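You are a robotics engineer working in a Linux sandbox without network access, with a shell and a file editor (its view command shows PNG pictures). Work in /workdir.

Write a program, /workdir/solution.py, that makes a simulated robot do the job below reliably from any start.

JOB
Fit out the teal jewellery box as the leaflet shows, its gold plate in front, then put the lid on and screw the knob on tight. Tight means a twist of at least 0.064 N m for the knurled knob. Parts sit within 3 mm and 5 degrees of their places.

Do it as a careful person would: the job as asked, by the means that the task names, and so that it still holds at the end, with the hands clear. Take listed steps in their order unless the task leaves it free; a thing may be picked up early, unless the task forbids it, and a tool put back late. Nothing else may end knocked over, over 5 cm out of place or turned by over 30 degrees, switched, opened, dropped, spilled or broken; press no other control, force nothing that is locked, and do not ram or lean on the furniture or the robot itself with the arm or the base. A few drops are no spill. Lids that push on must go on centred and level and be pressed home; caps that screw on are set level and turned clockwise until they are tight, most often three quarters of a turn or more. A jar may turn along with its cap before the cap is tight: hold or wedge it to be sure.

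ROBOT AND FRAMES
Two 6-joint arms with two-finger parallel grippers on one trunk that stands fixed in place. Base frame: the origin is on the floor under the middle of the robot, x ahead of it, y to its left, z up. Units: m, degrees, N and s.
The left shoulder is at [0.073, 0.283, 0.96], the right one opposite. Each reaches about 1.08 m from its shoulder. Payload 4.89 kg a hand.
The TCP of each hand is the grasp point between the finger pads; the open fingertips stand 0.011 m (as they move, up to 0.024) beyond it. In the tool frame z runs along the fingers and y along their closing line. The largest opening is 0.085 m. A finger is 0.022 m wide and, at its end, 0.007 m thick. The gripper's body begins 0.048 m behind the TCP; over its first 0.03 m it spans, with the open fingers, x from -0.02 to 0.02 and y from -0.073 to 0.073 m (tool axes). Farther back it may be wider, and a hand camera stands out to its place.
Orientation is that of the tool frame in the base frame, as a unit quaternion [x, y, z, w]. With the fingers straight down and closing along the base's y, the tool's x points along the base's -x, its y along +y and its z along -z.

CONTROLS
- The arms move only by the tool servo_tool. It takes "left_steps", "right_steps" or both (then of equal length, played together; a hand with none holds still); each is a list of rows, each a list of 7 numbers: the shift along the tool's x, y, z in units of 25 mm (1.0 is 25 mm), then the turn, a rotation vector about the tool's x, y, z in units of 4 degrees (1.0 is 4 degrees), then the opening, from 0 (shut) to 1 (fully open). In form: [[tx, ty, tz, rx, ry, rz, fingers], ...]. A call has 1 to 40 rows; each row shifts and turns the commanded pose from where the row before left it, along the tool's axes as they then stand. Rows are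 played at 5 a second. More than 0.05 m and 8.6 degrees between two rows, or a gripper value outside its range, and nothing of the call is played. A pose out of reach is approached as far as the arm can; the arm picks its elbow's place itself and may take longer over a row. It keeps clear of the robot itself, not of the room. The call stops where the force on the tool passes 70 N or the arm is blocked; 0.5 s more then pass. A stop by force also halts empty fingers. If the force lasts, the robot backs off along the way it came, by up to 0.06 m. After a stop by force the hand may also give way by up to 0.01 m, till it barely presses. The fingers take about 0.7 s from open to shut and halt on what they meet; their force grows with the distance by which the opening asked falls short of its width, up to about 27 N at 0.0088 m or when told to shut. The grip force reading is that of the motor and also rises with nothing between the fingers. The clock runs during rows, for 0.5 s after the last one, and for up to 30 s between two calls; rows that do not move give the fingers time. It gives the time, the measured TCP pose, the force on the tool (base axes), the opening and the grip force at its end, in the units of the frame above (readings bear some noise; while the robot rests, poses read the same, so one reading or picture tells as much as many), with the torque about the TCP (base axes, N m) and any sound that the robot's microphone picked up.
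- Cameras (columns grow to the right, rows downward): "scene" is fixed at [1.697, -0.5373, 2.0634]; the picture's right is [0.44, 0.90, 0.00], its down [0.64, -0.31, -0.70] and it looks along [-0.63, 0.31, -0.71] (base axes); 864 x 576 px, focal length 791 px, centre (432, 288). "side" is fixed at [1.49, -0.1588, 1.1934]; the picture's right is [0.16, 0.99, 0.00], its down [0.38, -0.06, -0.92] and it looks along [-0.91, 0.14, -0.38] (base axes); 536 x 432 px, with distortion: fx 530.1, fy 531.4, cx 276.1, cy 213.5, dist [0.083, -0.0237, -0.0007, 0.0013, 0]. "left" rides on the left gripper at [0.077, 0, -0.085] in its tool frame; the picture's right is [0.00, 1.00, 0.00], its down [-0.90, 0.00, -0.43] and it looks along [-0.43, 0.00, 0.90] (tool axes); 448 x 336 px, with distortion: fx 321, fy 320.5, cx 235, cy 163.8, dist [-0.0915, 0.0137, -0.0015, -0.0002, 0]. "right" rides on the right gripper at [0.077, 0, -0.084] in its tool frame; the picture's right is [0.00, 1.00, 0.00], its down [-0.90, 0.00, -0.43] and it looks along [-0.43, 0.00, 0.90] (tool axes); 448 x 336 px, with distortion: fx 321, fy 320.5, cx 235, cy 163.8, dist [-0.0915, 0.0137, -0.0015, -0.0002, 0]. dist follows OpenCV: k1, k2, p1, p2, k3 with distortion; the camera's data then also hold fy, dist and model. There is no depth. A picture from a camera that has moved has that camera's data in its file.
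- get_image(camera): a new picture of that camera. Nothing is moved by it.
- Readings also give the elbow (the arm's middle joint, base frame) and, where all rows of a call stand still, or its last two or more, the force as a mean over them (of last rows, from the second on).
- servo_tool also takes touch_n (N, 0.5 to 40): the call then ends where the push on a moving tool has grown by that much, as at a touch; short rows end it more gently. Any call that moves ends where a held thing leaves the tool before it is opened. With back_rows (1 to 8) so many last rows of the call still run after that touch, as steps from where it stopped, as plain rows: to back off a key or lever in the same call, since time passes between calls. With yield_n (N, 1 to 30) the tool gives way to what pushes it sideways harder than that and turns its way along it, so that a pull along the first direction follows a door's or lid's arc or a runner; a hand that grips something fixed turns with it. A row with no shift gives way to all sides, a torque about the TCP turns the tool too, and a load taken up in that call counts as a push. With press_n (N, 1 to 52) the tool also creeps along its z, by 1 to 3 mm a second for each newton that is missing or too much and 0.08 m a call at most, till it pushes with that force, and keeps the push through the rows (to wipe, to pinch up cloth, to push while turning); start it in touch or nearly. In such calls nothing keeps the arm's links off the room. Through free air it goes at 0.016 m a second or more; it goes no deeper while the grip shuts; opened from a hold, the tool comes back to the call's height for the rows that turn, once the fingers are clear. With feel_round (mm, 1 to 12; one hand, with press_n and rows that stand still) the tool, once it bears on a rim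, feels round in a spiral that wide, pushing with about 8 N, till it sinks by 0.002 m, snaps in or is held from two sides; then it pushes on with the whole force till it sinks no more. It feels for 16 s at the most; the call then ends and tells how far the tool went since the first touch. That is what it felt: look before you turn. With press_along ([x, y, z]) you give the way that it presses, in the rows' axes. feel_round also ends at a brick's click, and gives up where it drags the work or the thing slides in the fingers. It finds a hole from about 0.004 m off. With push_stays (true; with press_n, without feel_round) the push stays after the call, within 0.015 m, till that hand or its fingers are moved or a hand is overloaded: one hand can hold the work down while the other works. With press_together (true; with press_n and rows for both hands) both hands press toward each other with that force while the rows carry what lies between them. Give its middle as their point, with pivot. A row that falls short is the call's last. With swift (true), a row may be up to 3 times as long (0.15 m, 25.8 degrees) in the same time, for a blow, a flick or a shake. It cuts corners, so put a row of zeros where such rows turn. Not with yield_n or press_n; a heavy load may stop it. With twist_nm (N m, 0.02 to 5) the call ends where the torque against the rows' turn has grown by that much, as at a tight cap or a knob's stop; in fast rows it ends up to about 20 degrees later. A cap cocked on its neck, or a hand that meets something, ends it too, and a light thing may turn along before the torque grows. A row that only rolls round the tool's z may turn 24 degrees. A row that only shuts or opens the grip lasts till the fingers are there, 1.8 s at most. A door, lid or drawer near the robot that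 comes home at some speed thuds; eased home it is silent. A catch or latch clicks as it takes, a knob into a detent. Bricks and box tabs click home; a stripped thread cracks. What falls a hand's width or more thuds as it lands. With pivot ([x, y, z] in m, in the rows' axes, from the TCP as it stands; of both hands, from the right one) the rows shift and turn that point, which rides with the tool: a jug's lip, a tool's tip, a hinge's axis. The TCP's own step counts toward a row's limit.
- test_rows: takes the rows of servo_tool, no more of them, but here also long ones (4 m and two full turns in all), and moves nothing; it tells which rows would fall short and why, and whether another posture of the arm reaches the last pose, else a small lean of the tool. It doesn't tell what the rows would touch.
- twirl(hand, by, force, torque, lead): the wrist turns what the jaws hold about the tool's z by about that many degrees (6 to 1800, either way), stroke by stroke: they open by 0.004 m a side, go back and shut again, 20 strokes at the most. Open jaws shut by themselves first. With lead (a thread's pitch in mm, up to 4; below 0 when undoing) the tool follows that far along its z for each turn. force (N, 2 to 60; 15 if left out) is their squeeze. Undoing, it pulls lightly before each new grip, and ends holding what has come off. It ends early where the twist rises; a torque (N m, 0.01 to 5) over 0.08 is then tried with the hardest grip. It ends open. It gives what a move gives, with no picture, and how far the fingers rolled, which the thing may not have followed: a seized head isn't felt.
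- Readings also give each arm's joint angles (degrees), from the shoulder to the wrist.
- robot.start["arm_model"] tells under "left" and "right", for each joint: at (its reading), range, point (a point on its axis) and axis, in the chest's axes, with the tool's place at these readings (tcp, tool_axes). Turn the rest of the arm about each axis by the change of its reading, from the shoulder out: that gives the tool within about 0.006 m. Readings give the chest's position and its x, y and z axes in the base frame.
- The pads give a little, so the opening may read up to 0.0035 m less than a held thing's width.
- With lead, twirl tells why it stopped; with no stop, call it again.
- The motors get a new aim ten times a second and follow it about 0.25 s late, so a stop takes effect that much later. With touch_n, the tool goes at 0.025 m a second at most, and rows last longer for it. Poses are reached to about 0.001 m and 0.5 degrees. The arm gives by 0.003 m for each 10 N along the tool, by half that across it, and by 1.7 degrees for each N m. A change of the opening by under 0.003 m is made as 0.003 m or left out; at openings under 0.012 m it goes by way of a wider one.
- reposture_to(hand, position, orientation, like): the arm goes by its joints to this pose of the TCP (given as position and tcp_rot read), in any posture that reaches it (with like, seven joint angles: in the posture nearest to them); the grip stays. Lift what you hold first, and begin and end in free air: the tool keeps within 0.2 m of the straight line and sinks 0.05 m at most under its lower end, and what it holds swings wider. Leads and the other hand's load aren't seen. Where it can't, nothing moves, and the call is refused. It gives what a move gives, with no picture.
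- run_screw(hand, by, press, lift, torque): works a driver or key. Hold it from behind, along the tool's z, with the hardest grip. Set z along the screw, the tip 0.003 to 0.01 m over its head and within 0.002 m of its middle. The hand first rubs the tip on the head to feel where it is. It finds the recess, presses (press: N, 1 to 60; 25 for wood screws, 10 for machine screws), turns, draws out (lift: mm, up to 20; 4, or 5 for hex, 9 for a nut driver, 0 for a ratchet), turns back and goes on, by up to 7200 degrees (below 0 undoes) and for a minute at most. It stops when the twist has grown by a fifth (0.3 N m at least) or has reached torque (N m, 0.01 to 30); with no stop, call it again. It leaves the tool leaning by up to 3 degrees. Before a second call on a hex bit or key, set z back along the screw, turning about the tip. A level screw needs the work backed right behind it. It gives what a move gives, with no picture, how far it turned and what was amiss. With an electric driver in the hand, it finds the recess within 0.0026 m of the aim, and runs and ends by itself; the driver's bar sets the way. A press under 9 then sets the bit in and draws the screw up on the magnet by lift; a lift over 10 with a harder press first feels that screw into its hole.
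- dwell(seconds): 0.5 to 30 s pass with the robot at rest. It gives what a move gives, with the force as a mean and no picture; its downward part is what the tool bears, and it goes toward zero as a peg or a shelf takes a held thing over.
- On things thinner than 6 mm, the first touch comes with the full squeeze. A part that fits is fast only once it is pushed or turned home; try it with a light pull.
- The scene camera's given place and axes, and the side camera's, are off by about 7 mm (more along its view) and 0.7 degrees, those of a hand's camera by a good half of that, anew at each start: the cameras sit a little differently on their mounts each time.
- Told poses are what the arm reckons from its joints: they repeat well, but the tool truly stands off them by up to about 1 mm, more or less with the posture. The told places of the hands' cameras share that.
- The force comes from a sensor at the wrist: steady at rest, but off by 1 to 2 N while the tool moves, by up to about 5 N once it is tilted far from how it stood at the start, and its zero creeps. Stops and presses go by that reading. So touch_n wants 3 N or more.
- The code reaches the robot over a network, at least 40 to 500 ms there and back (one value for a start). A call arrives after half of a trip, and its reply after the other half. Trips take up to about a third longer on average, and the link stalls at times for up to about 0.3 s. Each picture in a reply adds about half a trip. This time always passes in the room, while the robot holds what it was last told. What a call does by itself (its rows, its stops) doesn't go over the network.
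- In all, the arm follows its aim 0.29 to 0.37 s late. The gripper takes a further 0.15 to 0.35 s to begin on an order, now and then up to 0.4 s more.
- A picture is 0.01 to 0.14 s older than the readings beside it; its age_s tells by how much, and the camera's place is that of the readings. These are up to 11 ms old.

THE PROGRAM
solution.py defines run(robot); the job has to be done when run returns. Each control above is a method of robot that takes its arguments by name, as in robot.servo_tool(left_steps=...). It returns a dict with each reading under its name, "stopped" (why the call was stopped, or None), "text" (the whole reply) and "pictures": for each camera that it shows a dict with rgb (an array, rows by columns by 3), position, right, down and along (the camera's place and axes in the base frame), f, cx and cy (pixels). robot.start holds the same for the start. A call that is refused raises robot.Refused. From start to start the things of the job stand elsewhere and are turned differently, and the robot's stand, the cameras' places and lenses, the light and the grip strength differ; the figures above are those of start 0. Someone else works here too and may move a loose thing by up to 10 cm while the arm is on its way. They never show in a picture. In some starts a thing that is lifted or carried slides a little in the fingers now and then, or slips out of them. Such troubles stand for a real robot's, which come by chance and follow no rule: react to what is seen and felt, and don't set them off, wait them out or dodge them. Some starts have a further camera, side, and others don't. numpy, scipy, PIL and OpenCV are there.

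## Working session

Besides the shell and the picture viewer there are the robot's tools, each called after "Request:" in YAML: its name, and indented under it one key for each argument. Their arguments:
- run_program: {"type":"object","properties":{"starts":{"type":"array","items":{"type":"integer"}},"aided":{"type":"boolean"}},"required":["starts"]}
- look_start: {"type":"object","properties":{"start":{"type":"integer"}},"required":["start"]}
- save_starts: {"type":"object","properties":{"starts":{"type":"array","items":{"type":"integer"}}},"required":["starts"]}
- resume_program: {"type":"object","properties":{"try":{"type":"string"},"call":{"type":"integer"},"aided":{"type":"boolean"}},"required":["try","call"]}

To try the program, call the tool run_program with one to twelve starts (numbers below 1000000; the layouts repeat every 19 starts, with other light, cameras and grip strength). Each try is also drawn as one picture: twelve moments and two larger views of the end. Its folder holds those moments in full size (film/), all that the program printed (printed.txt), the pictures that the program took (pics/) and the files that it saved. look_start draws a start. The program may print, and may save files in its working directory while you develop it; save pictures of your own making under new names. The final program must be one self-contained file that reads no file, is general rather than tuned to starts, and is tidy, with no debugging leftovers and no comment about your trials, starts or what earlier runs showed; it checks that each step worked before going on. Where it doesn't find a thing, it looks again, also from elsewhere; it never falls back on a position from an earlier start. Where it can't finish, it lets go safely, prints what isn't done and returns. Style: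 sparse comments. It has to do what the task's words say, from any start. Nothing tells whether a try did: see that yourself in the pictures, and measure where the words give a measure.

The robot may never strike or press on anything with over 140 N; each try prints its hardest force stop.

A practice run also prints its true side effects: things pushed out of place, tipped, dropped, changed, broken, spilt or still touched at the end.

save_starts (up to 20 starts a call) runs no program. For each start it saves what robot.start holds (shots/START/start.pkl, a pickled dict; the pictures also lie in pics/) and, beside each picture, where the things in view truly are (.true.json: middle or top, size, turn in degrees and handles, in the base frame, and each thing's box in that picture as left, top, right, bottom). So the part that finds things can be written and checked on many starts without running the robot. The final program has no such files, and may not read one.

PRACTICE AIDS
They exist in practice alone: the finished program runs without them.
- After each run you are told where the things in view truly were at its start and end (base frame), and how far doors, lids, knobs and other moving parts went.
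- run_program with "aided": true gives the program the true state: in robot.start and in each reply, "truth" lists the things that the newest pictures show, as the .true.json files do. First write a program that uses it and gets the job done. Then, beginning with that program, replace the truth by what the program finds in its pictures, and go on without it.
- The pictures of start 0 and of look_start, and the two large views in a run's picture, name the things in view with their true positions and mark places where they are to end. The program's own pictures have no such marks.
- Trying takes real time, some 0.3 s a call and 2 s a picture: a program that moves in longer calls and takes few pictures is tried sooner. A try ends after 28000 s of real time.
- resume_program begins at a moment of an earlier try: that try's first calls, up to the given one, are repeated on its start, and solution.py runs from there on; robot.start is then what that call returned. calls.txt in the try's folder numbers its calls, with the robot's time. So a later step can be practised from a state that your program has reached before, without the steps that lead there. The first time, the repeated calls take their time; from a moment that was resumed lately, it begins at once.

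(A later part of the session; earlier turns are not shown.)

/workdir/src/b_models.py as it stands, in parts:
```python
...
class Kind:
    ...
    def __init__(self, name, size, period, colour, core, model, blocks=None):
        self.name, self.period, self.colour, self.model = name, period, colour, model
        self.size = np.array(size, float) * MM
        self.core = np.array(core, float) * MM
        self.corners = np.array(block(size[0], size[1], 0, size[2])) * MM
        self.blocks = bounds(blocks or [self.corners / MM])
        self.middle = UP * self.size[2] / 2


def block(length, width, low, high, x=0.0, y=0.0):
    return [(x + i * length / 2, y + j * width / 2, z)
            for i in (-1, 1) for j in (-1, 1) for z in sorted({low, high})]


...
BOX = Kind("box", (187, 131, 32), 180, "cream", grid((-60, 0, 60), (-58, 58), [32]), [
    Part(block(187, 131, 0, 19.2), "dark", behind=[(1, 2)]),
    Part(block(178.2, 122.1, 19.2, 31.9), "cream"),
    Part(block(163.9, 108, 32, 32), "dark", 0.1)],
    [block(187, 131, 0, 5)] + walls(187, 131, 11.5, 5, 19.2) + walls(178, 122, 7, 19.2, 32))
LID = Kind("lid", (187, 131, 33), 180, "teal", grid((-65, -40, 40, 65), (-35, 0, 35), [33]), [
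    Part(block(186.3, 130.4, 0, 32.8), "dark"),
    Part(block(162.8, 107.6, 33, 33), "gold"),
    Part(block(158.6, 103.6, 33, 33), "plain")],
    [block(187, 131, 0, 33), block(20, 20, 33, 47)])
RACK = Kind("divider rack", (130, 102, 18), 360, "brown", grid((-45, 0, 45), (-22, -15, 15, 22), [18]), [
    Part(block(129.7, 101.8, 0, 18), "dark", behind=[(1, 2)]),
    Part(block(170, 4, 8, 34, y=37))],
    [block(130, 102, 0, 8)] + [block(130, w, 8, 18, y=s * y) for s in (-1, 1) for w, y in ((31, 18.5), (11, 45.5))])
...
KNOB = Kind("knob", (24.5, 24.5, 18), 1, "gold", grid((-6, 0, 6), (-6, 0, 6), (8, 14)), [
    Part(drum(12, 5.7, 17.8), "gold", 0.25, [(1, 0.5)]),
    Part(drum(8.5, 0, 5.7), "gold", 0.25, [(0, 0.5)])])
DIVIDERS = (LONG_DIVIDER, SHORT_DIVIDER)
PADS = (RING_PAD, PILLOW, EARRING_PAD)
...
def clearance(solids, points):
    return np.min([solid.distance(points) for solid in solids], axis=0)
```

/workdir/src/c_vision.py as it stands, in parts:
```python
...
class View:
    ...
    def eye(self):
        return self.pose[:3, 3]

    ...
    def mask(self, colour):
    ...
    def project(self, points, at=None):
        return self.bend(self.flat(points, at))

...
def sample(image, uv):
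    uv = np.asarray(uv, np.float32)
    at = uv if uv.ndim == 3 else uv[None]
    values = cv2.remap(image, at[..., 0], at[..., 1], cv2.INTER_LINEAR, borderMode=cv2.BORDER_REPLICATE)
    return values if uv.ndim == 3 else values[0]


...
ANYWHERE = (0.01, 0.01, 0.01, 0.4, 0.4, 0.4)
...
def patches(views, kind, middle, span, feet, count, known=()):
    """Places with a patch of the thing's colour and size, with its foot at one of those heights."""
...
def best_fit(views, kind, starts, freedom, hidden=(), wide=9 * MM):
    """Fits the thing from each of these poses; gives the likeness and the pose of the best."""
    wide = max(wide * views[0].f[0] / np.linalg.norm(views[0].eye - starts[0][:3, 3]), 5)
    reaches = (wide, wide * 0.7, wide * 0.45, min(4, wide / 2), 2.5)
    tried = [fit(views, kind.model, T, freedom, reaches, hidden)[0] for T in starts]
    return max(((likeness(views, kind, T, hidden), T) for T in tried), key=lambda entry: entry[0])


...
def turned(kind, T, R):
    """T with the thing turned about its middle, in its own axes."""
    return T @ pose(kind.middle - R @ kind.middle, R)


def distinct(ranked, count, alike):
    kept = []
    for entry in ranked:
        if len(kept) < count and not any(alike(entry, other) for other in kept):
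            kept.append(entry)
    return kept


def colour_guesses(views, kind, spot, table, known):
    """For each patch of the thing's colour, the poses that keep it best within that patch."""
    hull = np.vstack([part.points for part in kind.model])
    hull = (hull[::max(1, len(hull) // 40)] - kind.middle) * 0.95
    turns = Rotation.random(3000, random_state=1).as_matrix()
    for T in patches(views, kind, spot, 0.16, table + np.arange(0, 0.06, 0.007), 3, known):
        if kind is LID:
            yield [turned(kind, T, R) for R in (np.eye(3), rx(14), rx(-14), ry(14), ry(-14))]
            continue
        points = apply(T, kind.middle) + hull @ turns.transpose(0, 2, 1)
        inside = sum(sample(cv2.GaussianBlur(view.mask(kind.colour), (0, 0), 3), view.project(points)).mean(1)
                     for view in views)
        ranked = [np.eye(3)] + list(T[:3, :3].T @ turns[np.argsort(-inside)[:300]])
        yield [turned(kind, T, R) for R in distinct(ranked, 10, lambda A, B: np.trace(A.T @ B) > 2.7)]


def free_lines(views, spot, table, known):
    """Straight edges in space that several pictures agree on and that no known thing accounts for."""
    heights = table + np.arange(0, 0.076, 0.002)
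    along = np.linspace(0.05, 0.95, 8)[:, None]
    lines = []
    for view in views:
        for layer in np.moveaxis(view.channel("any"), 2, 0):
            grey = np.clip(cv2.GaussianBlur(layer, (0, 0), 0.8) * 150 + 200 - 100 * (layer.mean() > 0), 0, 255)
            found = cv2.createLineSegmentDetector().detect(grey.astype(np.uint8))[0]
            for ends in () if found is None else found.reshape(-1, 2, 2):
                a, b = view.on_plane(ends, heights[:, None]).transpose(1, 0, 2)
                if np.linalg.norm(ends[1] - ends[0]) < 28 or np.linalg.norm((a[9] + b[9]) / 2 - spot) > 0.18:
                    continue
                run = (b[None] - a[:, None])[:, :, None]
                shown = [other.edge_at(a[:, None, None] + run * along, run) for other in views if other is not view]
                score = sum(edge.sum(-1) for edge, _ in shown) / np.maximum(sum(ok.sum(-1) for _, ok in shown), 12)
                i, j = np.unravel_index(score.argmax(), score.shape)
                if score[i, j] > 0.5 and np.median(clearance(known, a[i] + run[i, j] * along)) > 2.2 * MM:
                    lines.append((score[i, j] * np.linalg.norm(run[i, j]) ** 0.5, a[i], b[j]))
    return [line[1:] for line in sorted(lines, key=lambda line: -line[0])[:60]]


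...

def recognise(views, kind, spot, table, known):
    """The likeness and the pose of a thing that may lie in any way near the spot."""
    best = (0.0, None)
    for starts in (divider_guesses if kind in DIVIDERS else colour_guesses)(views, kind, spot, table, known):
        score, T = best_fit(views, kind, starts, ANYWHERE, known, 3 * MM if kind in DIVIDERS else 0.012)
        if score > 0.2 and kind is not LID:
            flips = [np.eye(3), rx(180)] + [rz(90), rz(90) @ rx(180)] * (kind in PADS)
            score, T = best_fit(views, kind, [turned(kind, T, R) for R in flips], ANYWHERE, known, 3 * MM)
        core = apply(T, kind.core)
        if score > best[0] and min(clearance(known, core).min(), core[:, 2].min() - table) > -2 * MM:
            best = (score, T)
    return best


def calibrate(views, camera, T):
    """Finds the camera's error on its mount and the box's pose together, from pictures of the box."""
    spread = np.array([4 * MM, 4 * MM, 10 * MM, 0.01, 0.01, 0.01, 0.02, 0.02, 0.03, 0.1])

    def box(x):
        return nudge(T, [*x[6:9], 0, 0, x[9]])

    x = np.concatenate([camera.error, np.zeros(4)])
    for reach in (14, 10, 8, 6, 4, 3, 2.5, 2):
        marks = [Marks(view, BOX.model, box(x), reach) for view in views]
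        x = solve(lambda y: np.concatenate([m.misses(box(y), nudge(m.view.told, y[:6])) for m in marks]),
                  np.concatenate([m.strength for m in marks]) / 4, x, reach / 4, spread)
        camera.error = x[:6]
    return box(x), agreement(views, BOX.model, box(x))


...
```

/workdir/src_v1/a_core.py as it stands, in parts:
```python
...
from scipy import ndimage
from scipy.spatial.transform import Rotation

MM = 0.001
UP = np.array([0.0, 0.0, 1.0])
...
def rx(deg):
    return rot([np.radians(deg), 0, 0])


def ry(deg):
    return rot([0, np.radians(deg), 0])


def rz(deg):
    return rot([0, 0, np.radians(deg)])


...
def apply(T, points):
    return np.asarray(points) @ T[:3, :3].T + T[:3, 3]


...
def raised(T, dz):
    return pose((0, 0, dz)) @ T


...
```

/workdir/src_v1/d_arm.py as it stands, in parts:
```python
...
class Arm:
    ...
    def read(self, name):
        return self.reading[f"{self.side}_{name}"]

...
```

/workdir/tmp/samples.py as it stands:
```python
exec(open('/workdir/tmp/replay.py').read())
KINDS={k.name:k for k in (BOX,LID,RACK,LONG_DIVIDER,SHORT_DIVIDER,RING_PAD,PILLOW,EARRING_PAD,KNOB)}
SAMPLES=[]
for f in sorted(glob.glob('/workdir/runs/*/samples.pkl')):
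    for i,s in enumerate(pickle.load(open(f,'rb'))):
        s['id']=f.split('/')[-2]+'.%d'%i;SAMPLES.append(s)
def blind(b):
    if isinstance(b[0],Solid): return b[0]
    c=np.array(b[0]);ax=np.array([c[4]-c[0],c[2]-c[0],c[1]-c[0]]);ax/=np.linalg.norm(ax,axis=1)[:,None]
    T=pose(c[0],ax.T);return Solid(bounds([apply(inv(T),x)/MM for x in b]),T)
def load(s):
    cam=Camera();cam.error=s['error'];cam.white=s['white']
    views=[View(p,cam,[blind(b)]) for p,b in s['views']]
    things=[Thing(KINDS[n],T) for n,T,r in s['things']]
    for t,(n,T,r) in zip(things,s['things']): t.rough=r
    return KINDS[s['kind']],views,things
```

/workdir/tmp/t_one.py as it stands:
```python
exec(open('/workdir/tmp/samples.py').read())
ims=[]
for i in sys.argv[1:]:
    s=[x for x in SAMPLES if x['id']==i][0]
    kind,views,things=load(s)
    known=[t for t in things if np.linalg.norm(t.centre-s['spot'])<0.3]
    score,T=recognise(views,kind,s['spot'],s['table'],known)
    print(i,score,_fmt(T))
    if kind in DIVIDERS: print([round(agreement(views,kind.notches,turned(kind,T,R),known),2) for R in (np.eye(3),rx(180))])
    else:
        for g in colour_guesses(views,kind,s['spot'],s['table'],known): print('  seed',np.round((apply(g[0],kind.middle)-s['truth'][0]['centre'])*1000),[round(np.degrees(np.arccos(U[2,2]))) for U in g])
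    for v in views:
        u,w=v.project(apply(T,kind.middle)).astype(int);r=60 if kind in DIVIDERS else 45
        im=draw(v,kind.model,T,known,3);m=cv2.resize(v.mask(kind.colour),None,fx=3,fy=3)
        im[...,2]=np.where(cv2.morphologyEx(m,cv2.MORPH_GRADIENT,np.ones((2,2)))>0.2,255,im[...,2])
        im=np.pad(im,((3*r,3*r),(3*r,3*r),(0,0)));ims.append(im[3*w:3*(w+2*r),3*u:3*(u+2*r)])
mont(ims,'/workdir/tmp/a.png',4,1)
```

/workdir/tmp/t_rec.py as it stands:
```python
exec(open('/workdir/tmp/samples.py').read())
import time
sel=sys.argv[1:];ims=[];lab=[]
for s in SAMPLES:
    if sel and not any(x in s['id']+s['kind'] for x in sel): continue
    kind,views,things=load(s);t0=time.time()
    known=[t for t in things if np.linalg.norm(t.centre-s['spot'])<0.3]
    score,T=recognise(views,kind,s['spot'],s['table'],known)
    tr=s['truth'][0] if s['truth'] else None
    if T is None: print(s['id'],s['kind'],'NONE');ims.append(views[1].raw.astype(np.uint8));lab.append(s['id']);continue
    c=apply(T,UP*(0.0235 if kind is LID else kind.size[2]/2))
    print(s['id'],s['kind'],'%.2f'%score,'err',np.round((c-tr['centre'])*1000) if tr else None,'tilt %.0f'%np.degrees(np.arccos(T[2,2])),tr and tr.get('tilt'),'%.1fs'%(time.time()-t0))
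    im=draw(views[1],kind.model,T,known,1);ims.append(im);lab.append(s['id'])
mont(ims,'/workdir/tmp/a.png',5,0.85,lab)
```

View /workdir/tmp/a.png

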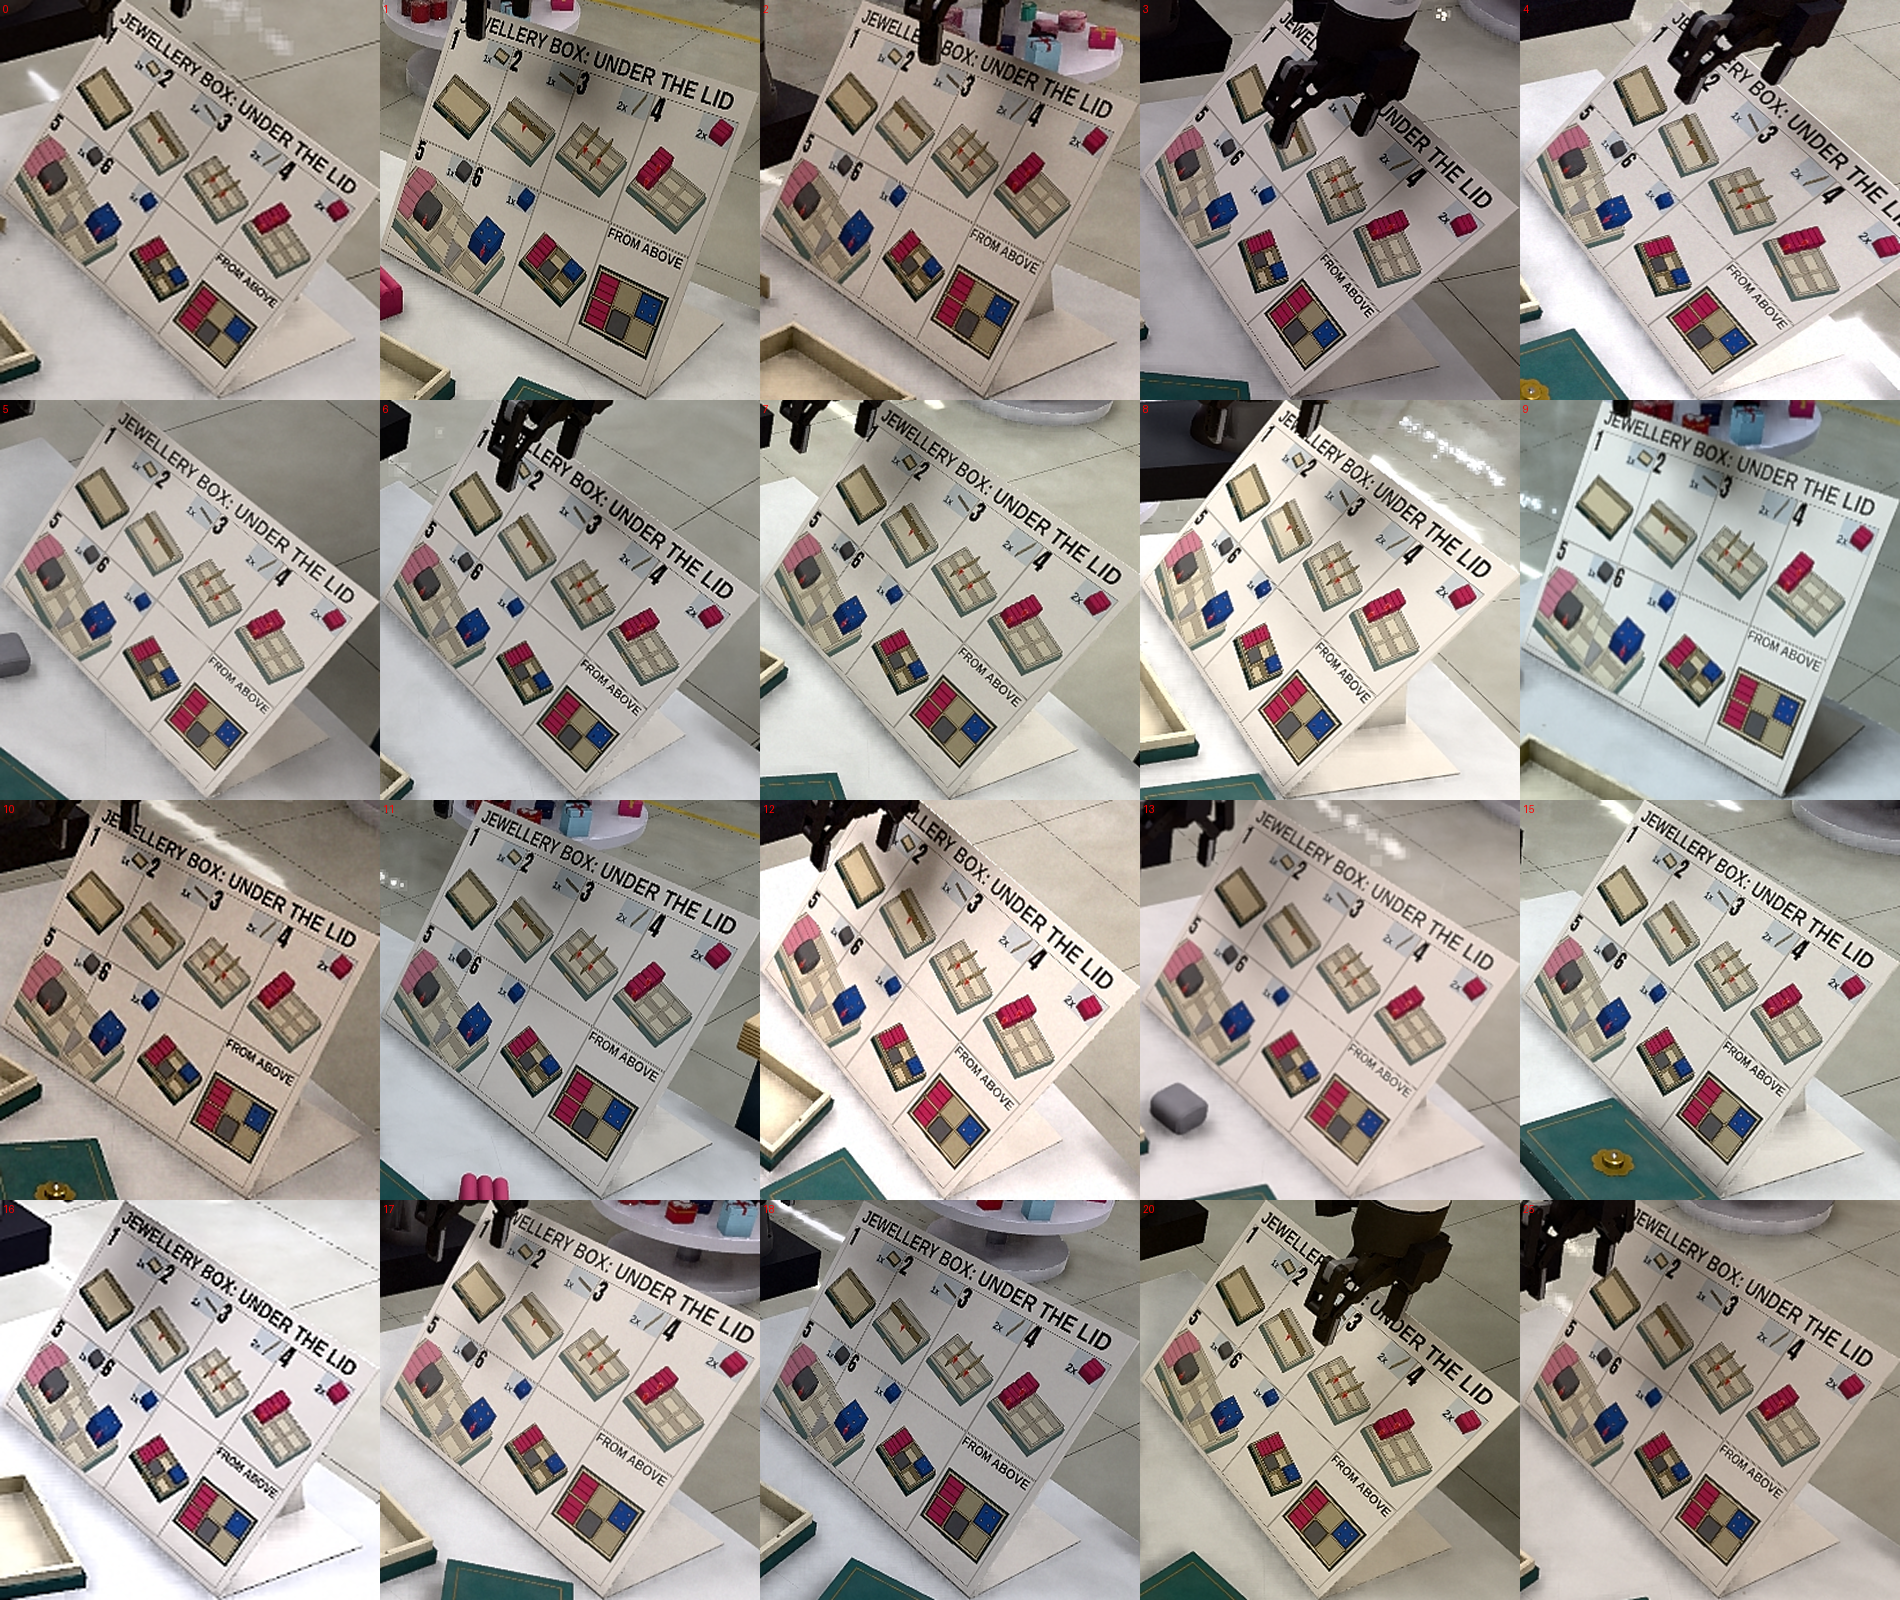

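```bash
cd /workdir; python3 - <<'E'
import re
s=open('src/c_vision.py').read()
a=s.index('def colour_guesses');b=s.index('def free_lines')
s=s[:a]+'''def room_under(kind, T, table, known):
    """How far the thing could sink before it meets the table or a known thing."""
    points = apply(T, kind.skin)
    sinks = np.arange(0, points[:, 2].min() - table, MM)
    met = [sink for sink in sinks if clearance(known, points - sink * UP).min() < 0]
    return min(met, default=points[:, 2].min() - table)


def colour_guesses(views, kind, spot, table, known):
    """For each patch of the thing's colour, poses on each face and the tilted ones that keep best within the patch."""
    turns = Rotation.random(3000, random_state=1).as_matrix()
    for T in patches(views, kind, spot, 0.16, table + np.arange(0, 0.06, 0.007), 3, known):
        if kind is LID:
            yield [turned(kind, T, R) for R in (np.eye(3), rx(14), rx(-14), ry(14), ry(-14))]
            continue
        points = apply(T, kind.middle) + 0.95 * (kind.skin - kind.middle) @ turns.transpose(0, 2, 1)
        inside = sum(sample(cv2.GaussianBlur(view.mask(kind.colour), (0, 0), 3), view.project(points)).mean(1)
                     for view in views)
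        ranked = list(T[:3, :3].T @ turns[np.argsort(-inside)[:300]])
        tilted = [turned(kind, T, R) for R in distinct(ranked, 8, lambda A, B: np.trace(A.T @ B) > 2.7)]
        faces = [rz(yaw) @ R for R in (np.eye(3), rx(90), ry(90)) for yaw in range(0, 180, 30)]
        level = [raised(turned(kind, T, R), 0.012) for R in faces]
        yield [raised(U, -room_under(kind, U, table, known)) for U in level[:6]]
        yield [raised(U, -room_under(kind, U, table, known)) for U in level[6:]]
        yield tilted


'''+s[b:]
a=s.index('def recognise');b=s.index('def calibrate')
s=s[:a]+'''def plausibility(kind, T, table, known):
    """Low where the thing would be inside something, float, or stand tilted with nothing to lean on."""
    core, skin = apply(T, kind.core), apply(T, kind.skin)
    if min(clearance(known, core).min(), core[:, 2].min() - table) < -2 * MM:
        return 0.0
    level = np.abs(T[2, :3]).max() > np.cos(np.radians(7))
    leans = clearance(known, skin).min() < 4 * MM
    stands = abs(skin[:, 2].min() - table) < 3 * MM
    return 1.0 if level and (leans or stands) else 0.92 if leans else 0.7


def recognise(views, kind, spot, table, known):
    """The likeness and the pose of a thing that may lie in any way near the spot."""
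    best = (0.0, None)
    for starts in (divider_guesses if kind in DIVIDERS else colour_guesses)(views, kind, spot, table, known):
        score, T = best_fit(views, kind, starts, ANYWHERE, known, 3 * MM if kind in DIVIDERS else 0.009)
        if score > 0.2 and kind is not LID:
            flips = [np.eye(3), rx(180)] + [rz(90), rz(90) @ rx(180)] * (kind in PADS)
            score, T = best_fit(views, kind, [turned(kind, T, R) for R in flips], ANYWHERE, known, 3 * MM)
        score *= plausibility(kind, T, table, known)
        if score > best[0]:
            best = (score, T)
    return best


'''+s[b:]
open('src/c_vision.py','w').write(s)
s=open('src/b_models.py').read()
s=s.replace('''        self.middle = UP * self.size[2] / 2
''','''        self.middle = UP * self.size[2] / 2
        self.skin = skin(np.vstack([part.points for part in model]))
''')
s=s.replace('''def block(length''','''def skin(points, spacing=8 * MM):
    """Evenly spread points on the convex hull of these."""
    faces = points[ConvexHull(points).simplices]
    weights = np.array([(i, j, 24 - i - j) for i in range(25) for j in range(25 - i)]) / 24
    dense = np.vstack([faces.reshape(-1, 3), (weights @ faces).reshape(-1, 3)])
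    return dense[np.unique(np.round(dense / (spacing, spacing, spacing / 2) + 0.01), axis=0, return_index=True)[1]]


def block(length''',1)
open('src/b_models.py','w').write(s)
s=open('src/a_core.py').read()
s=s.replace('from scipy.spatial.transform','from scipy.spatial import ConvexHull\nfrom scipy.spatial.transform')
open('src/a_core.py','w').write(s)
E
mkdir -p hold; mv src/d_arm.py src/e_job.py hold/; python3 -c "
exec(open('/workdir/tmp/dev.py').read())
for k in (BOX,LID,RACK,*DIVIDERS,*PADS,KNOB): print(k.name,len(k.skin))"; python3 tmp/t_rec.py pillow knob pad lid
```

```text
box 1402
lid 1410
divider rack 965
long divider 184
short divider 120
ring pad 290
watch pillow 286
earring pad 290
knob 50
020_start12.3 ring pad 0.95 err [-1. -0. -0.] tilt 1 0 5.6s
020_start12.4 watch pillow 0.98 err [-1. -1.  2.] tilt 1 1 7.3s
020_start12.5 earring pad 0.87 err [-1. -1.  1.] tilt 0 0 3.6s
020_start3.0 ring pad 0.87 err [-0.  1.  0.] tilt 47 46 5.3s
020_start3.1 earring pad 0.88 err [1. 1. 0.] tilt 15 15 3.8s
020_start3.2 watch pillow 0.82 err [0. 0. 1.] tilt 2 179 7.3s
020_start3.3 ring pad 0.78 err [-0.  0.  1.] tilt 50 49 5.7s
020_start3.4 knob 0.93 err [ 1. -0.  1.] tilt 179 180 4.9s
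020_start3.5 lid 0.52 err [-12.   2.   4.] tilt 16 16 1.8s
020_start5.3 ring pad 0.90 err [-0. -1.  0.] tilt 0 0 5.3s
020_start5.4 watch pillow 0.41 err [-2.  0. -1.] tilt 15 31 9.6s
020_start5.5 earring pad 0.85 err [-1. -1.  2.] tilt 47 46 4.4s
020_start5.6 knob 0.57 err [-1. -1.  1.] tilt 90 90 4.8s
020_start7.2 lid 0.81 err [-0.  0.  1.] tilt 0 0 2.2s
020_start7.3 knob 0.84 err [1. 1. 0.] tilt 173 180 5.9s
020_start8.0 ring pad 0.86 err [ 2.  1. -0.] tilt 26 25 9.0s
020_start8.1 earring pad 0.94 err [1. 1. 1.] tilt 0 0 4.4s
```

```bash
cd /workdir; sed -i 's/    else:\n        for g in colour_guesses.*//' tmp/t_one.py; python3 - <<'E'
s=open('/workdir/tmp/t_one.py').read()
a=s.index("    else:");b=s.index("    for v in views")
s=s[:a]+"    print(s['truth'])\n"+s[b:]
s=s.replace("r=60 if kind in DIVIDERS else 45","r=60 if kind in DIVIDERS else 110 if kind is LID else 45").replace("ims.append(im[3*w:3*(w+2*r),3*u:3*(u+2*r)])","ims.append(cv2.resize(im[3*w:3*(w+2*r),3*u:3*(u+2*r)],(330,330)))")
open('/workdir/tmp/t_one.py','w').write(s)
E
python3 tmp/t_one.py 020_start3.5 020_start5.4 020_start5.6
```

```text
020_start3.5 0.5159708384114372 (701.2 116.1 770.3 | 0.5 -16.2 176.2)
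[{'name': 'teal box lid', 'centre': [0.72, 0.114, 0.789], 'size': [0.187, 0.131, 0.047], 'yaw': 176.0, 'tilt': 16, 'foot_top_z': [0.74, 0.838]}]
020_start5.4 0.4133594055192538 (629.1 109.4 754.5 | 11.9 -9.8 43.1)
[{'name': 'watch pillow', 'centre': [0.631, 0.104, 0.773], 'size': [0.05, 0.05, 0.037], 'yaw': -142.0, 'tilt': 31, 'foot_top_z': [0.74, 0.806]}]
020_start5.6 0.5709038232593941 (695.3 -33.4 791.3 | 91.1 88.4 -129.9)
[{'name': 'knurled knob', 'centre': [0.689, -0.027, 0.79], 'size': [0.025, 0.025, 0.018], 'yaw': 49.0, 'tilt': 90, 'foot_top_z': [0.774, 0.805]}]
```

View /workdir/tmp/a.png

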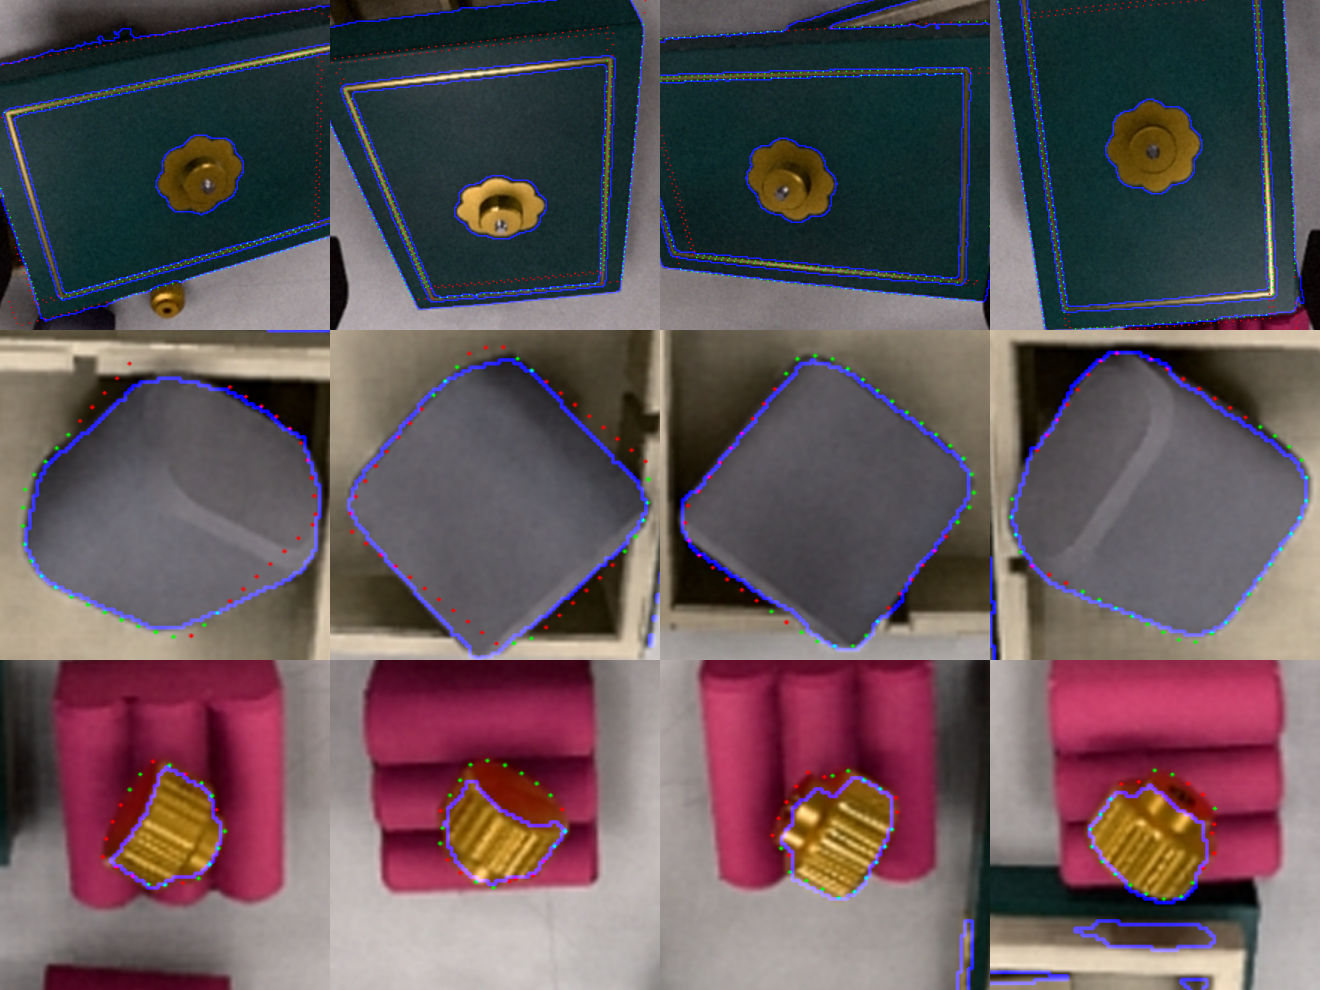

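```bash
cd /workdir; python3 - <<'E'
s=open('src/c_vision.py').read()
a=s.index('def recognise');b=s.index('def calibrate')
s=s[:a]+'''def recognise(views, kind, spot, table, known):
    """The likeness and the pose of a thing that may lie in any way near the spot."""
    wide = 3 * MM if kind in DIVIDERS else 18 * MM if kind is LID else 9 * MM
    flips = [np.eye(3), rx(180)] + [rz(90), rz(90) @ rx(180)] * (kind in PADS)
    shakes = [turn(angle) for turn in (rx, ry, rz) for angle in (-20, 20)]

    def rated(starts):
        score, T = best_fit(views, kind, starts, ANYWHERE, known, wide)
        if score > 0.2 and kind is not LID:
            score, T = best_fit(views, kind, [turned(kind, T, R) for R in flips], ANYWHERE, known, 3 * MM)
        return score * plausibility(kind, T, table, known), T

    guesses = (divider_guesses if kind in DIVIDERS else colour_guesses)(views, kind, spot, table, known)
    best = max(map(rated, guesses), key=lambda entry: entry[0], default=(0.0, None))
    for _ in range(3):
        if 0.2 < best[0] < 0.75:
            best = max(best, rated([turned(kind, best[1], R) for R in shakes]), key=lambda entry: entry[0])
    return best


'''+s[b:]
open('src/c_vision.py','w').write(s)
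E
python3 tmp/t_rec.py pillow lid knob; python3 tmp/t_one.py 020_start12.2 020_start12.0 020_start8.2
```

```text
020_start12.4 watch pillow 0.98 err [-1. -1.  2.] tilt 1 1 7.2s
020_start3.2 watch pillow 0.82 err [0. 0. 1.] tilt 2 179 7.6s
020_start3.4 knob 0.93 err [ 1. -0.  1.] tilt 179 180 5.4s
020_start3.5 lid 0.76 err [0. 1. 0.] tilt 16 16 2.0s
020_start5.4 watch pillow 0.51 err [-1. -1.  2.] tilt 31 31 11.7s
020_start5.6 knob 0.57 err [-1. -1.  1.] tilt 90 90 6.6s
020_start7.2 lid 0.81 err [-0.  0.  1.] tilt 0 0 2.2s
020_start7.3 knob 0.84 err [1. 1. 0.] tilt 173 180 5.7s
020_start12.2 0.8675934808317329 (467.0 33.2 776.7 | -177.3 10.8 -143.2)
[np.float64(0.67), np.float64(0.66)]
[{'name': 'short divider', 'centre': [0.47, 0.035, 0.763], 'size': [0.106, 0.004, 0.026], 'yaw': -143.0, 'tilt': 11, 'foot_top_z': [0.74, 0.786]}]
020_start12.0 0.9619058204201526 (372.5 31.0 759.3 | -0.0 0.0 175.5)
[np.float64(0.77), np.float64(0.36)]
[{'name': 'short divider', 'centre': [0.374, 0.032, 0.771], 'size': [0.106, 0.004, 0.026], 'yaw': -5.0, 'tilt': 0, 'foot_top_z': [0.758, 0.784]}]Traceback (most recent call last):
  File "/workdir/tmp/t_one.py", line 4, in <module>
    s=[x for x in SAMPLES if x['id']==i][0]
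      ~~~~~~~~~~~~~~~~~~~~~~~~~~~~~~~~~~^^^
IndexError: list index out of range
```

View /workdir/tmp/a.png

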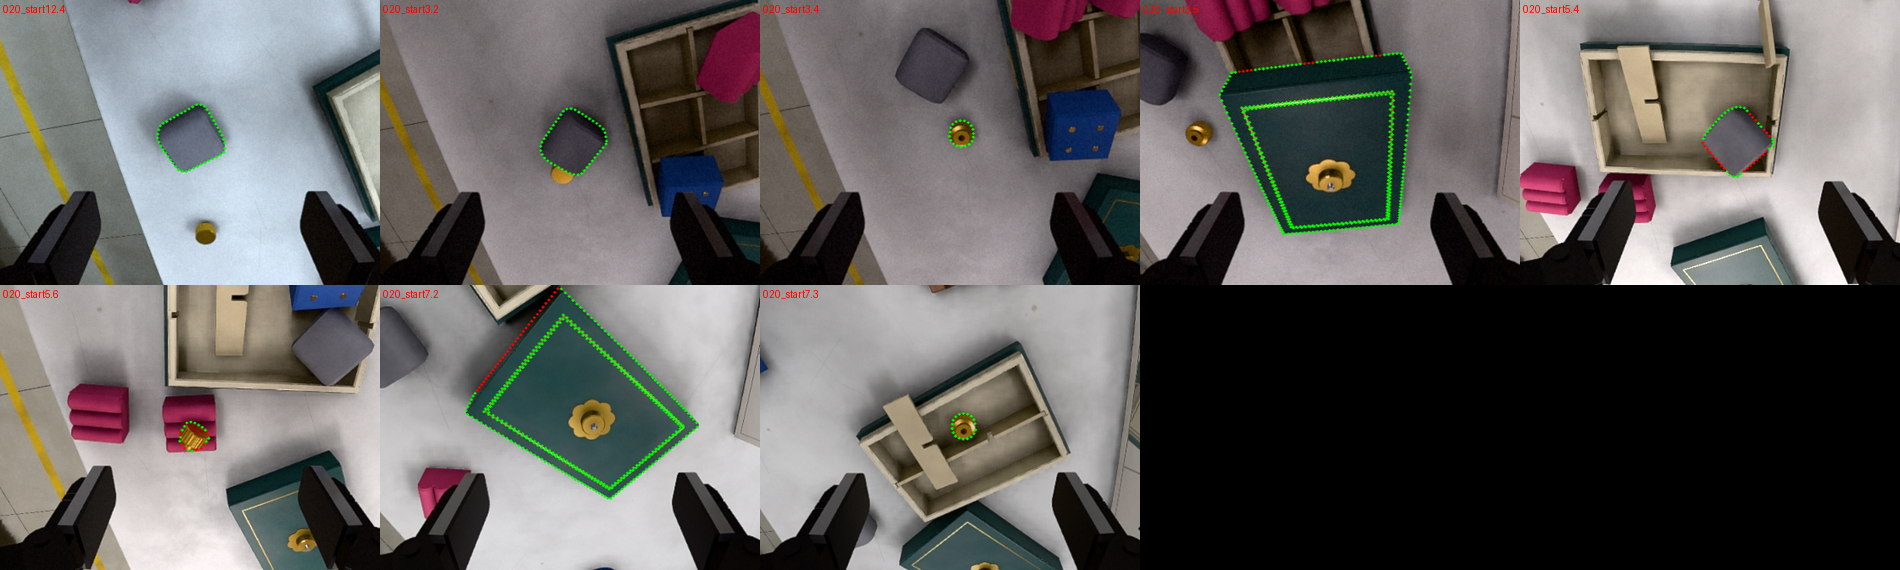

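```bash
cd /workdir; grep -n -A8 "^HOLDS" src_v1/b_models.py; for r in 019_start10 019_start12 019_start8; do echo == $r; grep -E "^(=====|   slid|    (dip|slide|level|lower)|   press|   load|   refit)" runs/$r/dev.txt | head -33 | cut -c1-120; done; grep -h -o "stopped[^|]*" runs/01[89]*/dev.txt | cut -c1-70 | sed 's/[0-9.]\+/N/g' | sort | uniq -c | sort -rn | head
```

```text
81:HOLDS = {
82-    LONG_DIVIDER: ((4, 16, 11.5, 12), (0, 180)),
83-    SHORT_DIVIDER: ((4, 16, 11.5, -17), (0, 180)),
84-    RING_PAD: ((50, 64, 12, 0), (0, 90, 180, 270)),
85-    PILLOW: ((49.5, 64, 12, 0), (0, 90, 180, 270)),
86-    EARRING_PAD: ((50, 64, 12, 0), (0, 90, 180, 270)),
87-    LID: ((22, 40, 35.5, 0), range(0, 360, 10)),
88-    KNOB: ((24, 38, 2.5, 0), range(0, 360, 15)),
89-}
== 019_start10
===== long divider (385.1 155.4 749.0 | 0.0 0.0 6.0)
   refit long divider (0.8 0.1 0.0 | 0.0 0.0 -0.0) 0.82 0.82
   load (0.5 -0.9 0.2 | 0.2 -1.0 0.2) 0.95
   load (1.0 -0.6 -0.7 | 0.2 -1.9 0.3) 0.72
   load (-2.7 -0.2 2.8 | 0.0 -1.9 0.1) 0.09
   refit box (-0.4 -0.1 0.0 | 0.0 0.0 0.0) 0.91 0.91
   slid 0.6
    dip True (2.6 0.2 30.7 | -0.1 -2.8 0.2) [2.6 0.6 6.4]
    slide True (-0.1 -0.2 27.9 | -0.1 -2.8 -0.3) [4.4 1.  6.1]
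    level False (-1.1 0.4 26.0 | 0.1 -1.7 -0.3) [0.  0.4 0.6]
    lower False (-1.2 0.5 25.7 | 0.1 -1.7 -0.3) [ 0.5  0.1 -0.2]
   press 14.8
===== short divider (392.7 81.8 749.0 | 0.0 0.0 6.0)
   refit short divider (-0.6 0.1 0.0 | 0.0 0.0 -0.0) 0.97 0.97
   load (1.0 -0.7 -0.9 | 0.2 0.9 -0.1) 0.96
   load (0.7 -0.6 -1.0 | 0.2 -2.5 0.1) 0.78
   load (0.5 -0.2 -0.9 | 0.1 -0.9 0.0) 0.41
   refit box (3.1 -0.0 0.0 | 0.0 0.0 -0.1) 0.81 0.81
   slid 0.7
    dip False (1.5 -0.8 33.8 | -0.2 -4.6 0.3) [-0.9  0.5  0.2]
    slide True (-0.4 -0.4 30.3 | -0.2 -5.1 -0.3) [0.1 4.6 6.4]
    level False (-0.7 -0.5 30.5 | -0.3 -3.6 -0.1) [-0.2  1.3  1.4]
    lower False (-0.8 -0.5 30.5 | -0.3 -3.2 -0.2) [0.7 1.6 1.8]
   press -0.6
===== short divider (388.9 118.6 749.0 | 0.0 0.0 6.0)
   refit short divider (1.0 0.3 0.0 | 0.0 0.0 -0.0) 0.97 0.97
   load (0.0 -0.7 -0.7 | 0.2 -0.2 0.2) 0.98
   load (-1.0 -0.8 -3.5 | 0.2 -1.2 0.2) 0.77
   load (-0.3 -0.4 -1.2 | 0.1 -2.0 0.1) 0.46
   refit box (1.8 0.4 0.0 | 0.0 0.0 -0.1) 0.95 0.95
   slid 0.7
    dip True (1.8 0.0 27.0 | 0.0 -4.8 0.0) [-0.2  0.6  0. ]
    slide True (-1.8 -0.3 27.4 | 0.0 -4.8 0.0) [0.  2.  1.2]
== 019_start12
===== long divider (369.6 101.3 749.1 | 0.0 0.0 -18.4)
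   refit long divider (0.9 0.2 0.0 | 0.0 0.0 -0.1) 0.79 0.79
   load (0.4 -0.6 -0.0 | 0.2 -0.3 0.0) 0.9
   load (0.6 -0.6 -0.6 | 0.2 -0.8 0.0) 0.78
   load (0.4 -0.1 -0.3 | 0.0 -1.3 0.1) 0.2
   refit box (-0.4 0.1 0.0 | 0.0 0.0 -0.0) 0.95 0.95
   slid 0.7
    dip True (2.1 -0.0 27.3 | 0.0 -3.4 0.2) [0.3 0.1 0.5]
    slide True (-1.7 0.2 27.2 | -0.1 -2.8 0.3) [ 0.  -0.2  0.3]
    level True (-1.6 0.0 22.7 | 0.0 -0.4 0.1) [0.2 0.1 0. ]
    lower False (-0.8 0.2 0.1 | -0.1 0.2 0.1) [ 0.1 -0.1  0.6]
   press -0.6
===== short divider (346.3 31.1 749.1 | 0.0 0.0 -18.4)
   refit short divider (0.5 -1.7 0.0 | 0.0 0.0 -0.2) 0.97 0.97
   load (-0.2 -1.0 -1.1 | 0.3 0.7 -0.1) 0.96
   load (-0.6 -0.7 -1.8 | 0.2 -0.1 -0.1) 0.94
   load (1.0 0.5 -1.0 | -0.1 -1.7 -0.0) 0.56
   refit box (1.8 -0.0 0.0 | 0.0 0.0 0.0) 0.98 0.98
   slid 1.2
    dip True (2.5 -0.4 26.3 | 0.1 -5.0 0.2) [0.3 0.2 0.1]
    slide True (-1.0 0.1 26.8 | 0.0 -5.1 0.2) [-0.6  1.   0.3]
    level True (-2.1 0.5 22.0 | 0.0 0.1 -0.2) [ 0.1  0.3 -0.1]
    lower False (-1.8 0.2 12.5 | 0.1 0.2 -0.3) [-0.2 -0.1  1.5]
   press -0.5
===== short divider (357.9 66.2 749.1 | 0.0 0.0 -18.4)
   refit short divider (0.1 -2.2 0.0 | 0.0 0.0 -0.5) 0.97 0.97
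   load (0.6 -0.8 -1.1 | 0.2 0.3 -0.1) 0.96
   load (-0.3 -0.7 -1.6 | 0.2 -0.4 -0.1) 0.93
   load (0.8 0.5 -0.8 | -0.1 -0.4 -0.1) 0.42
   refit box (0.0 1.2 0.0 | 0.0 0.0 -0.3) 0.97 0.97
   slid 1.0
    dip True (2.0 -0.1 27.2 | -0.1 -4.9 -0.1) [-0.1 -0.4  0.5]
    slide True (-1.9 0.4 27.3 | -0.1 -4.9 -0.1) [-0.3  1.   0.3]
== 019_start8
===== long divider (471.0 -36.5 747.6 | 0.0 0.0 -17.7)
   refit long divider (0.1 0.0 0.0 | 0.0 0.0 0.0) 0.83 0.83
   load (-0.7 0.5 -1.1 | -0.1 0.6 -0.0) 0.91
   load (-2.0 0.5 4.1 | -0.2 3.0 -0.3) 0.76
   load (-0.0 0.1 -2.3 | -0.0 -1.5 -0.0) 0.26
   refit box (-0.0 0.1 0.0 | 0.0 0.0 0.0) 0.96 0.96
   slid 0.1
    dip True (1.8 0.3 27.1 | 0.1 -3.1 -0.2) [0.4 1.1 0.1]
    slide True (-2.3 -0.3 27.2 | 0.1 -2.8 -0.1) [0.7 0.4 0.1]
    level False (-1.1 -0.4 23.9 | -0.1 -0.9 -0.2) [ 0.9  0.7 -0.5]
    lower True (-1.6 -0.2 0.3 | 0.0 -0.0 -0.3) [0.  0.1 4.8]
   press -0.1
===== short divider (448.5 -107.0 747.6 | 0.0 0.0 -17.7)
   refit short divider (-0.1 1.4 0.0 | 0.0 0.0 0.3) 0.98 0.98
   load (0.2 0.8 -1.4 | -0.2 0.1 -0.2) 0.87
   load (-1.5 0.8 -2.9 | -0.2 -0.7 -0.1) 0.63
   load (0.6 -0.3 1.6 | 0.1 1.0 0.1) 0.22
   refit box (-1.4 0.9 0.0 | 0.0 0.0 -0.1) 0.92 0.92
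   slid 0.2
    dip True (1.7 0.1 26.9 | -0.1 -4.8 0.1) [0.1 0.8 0.4]
    slide True (-2.1 0.1 27.0 | -0.1 -4.8 0.1) [0.4 2.1 0.5]
    level True (-1.3 -0.0 21.4 | 0.0 -0.3 -0.3) [0.8 0.2 0. ]
    lower False (-1.8 -0.2 -0.2 | 0.1 -0.0 -0.1) [0.1 0.8 2.1]
   press -0.1
===== short divider (459.7 -71.8 747.6 | 0.0 0.0 -17.7)
   refit short divider (-0.3 2.6 0.0 | 0.0 0.0 0.3) 0.97 0.97
   load (-0.1 0.6 -1.1 | -0.2 0.7 -0.1) 0.73
   load (0.0 0.7 -1.5 | -0.2 0.7 -0.1) 0.63
   load (0.5 -0.4 2.7 | 0.1 1.1 0.1) 0.24
   refit box (0.1 -0.6 0.0 | 0.0 0.0 0.2) 0.95 0.95
   slid 0.2
    dip True (1.2 0.1 27.3 | 0.1 -5.0 -0.1) [ 1.1  0.8 -0.2]
    slide True (-1.8 -0.3 26.4 | -0.4 -4.9 -0.2) [0.6 1.9 0.1]
     72 stopped in row N (right hand): the force on the tool changed by as mu
     62 stopped in row N (right hand): the force on the tool changed by as muc
     21 stopped in row N (right hand): the torque grew by the amount asked; th
      6 stopped on its way
      6 stopped in row N (right hand): the torque grew by the amount asked; t
      1 stopped in row N (right hand): the held thing left the tool; the comma
      1 stopped in row N (right hand): the held thing left the tool; the comm
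```

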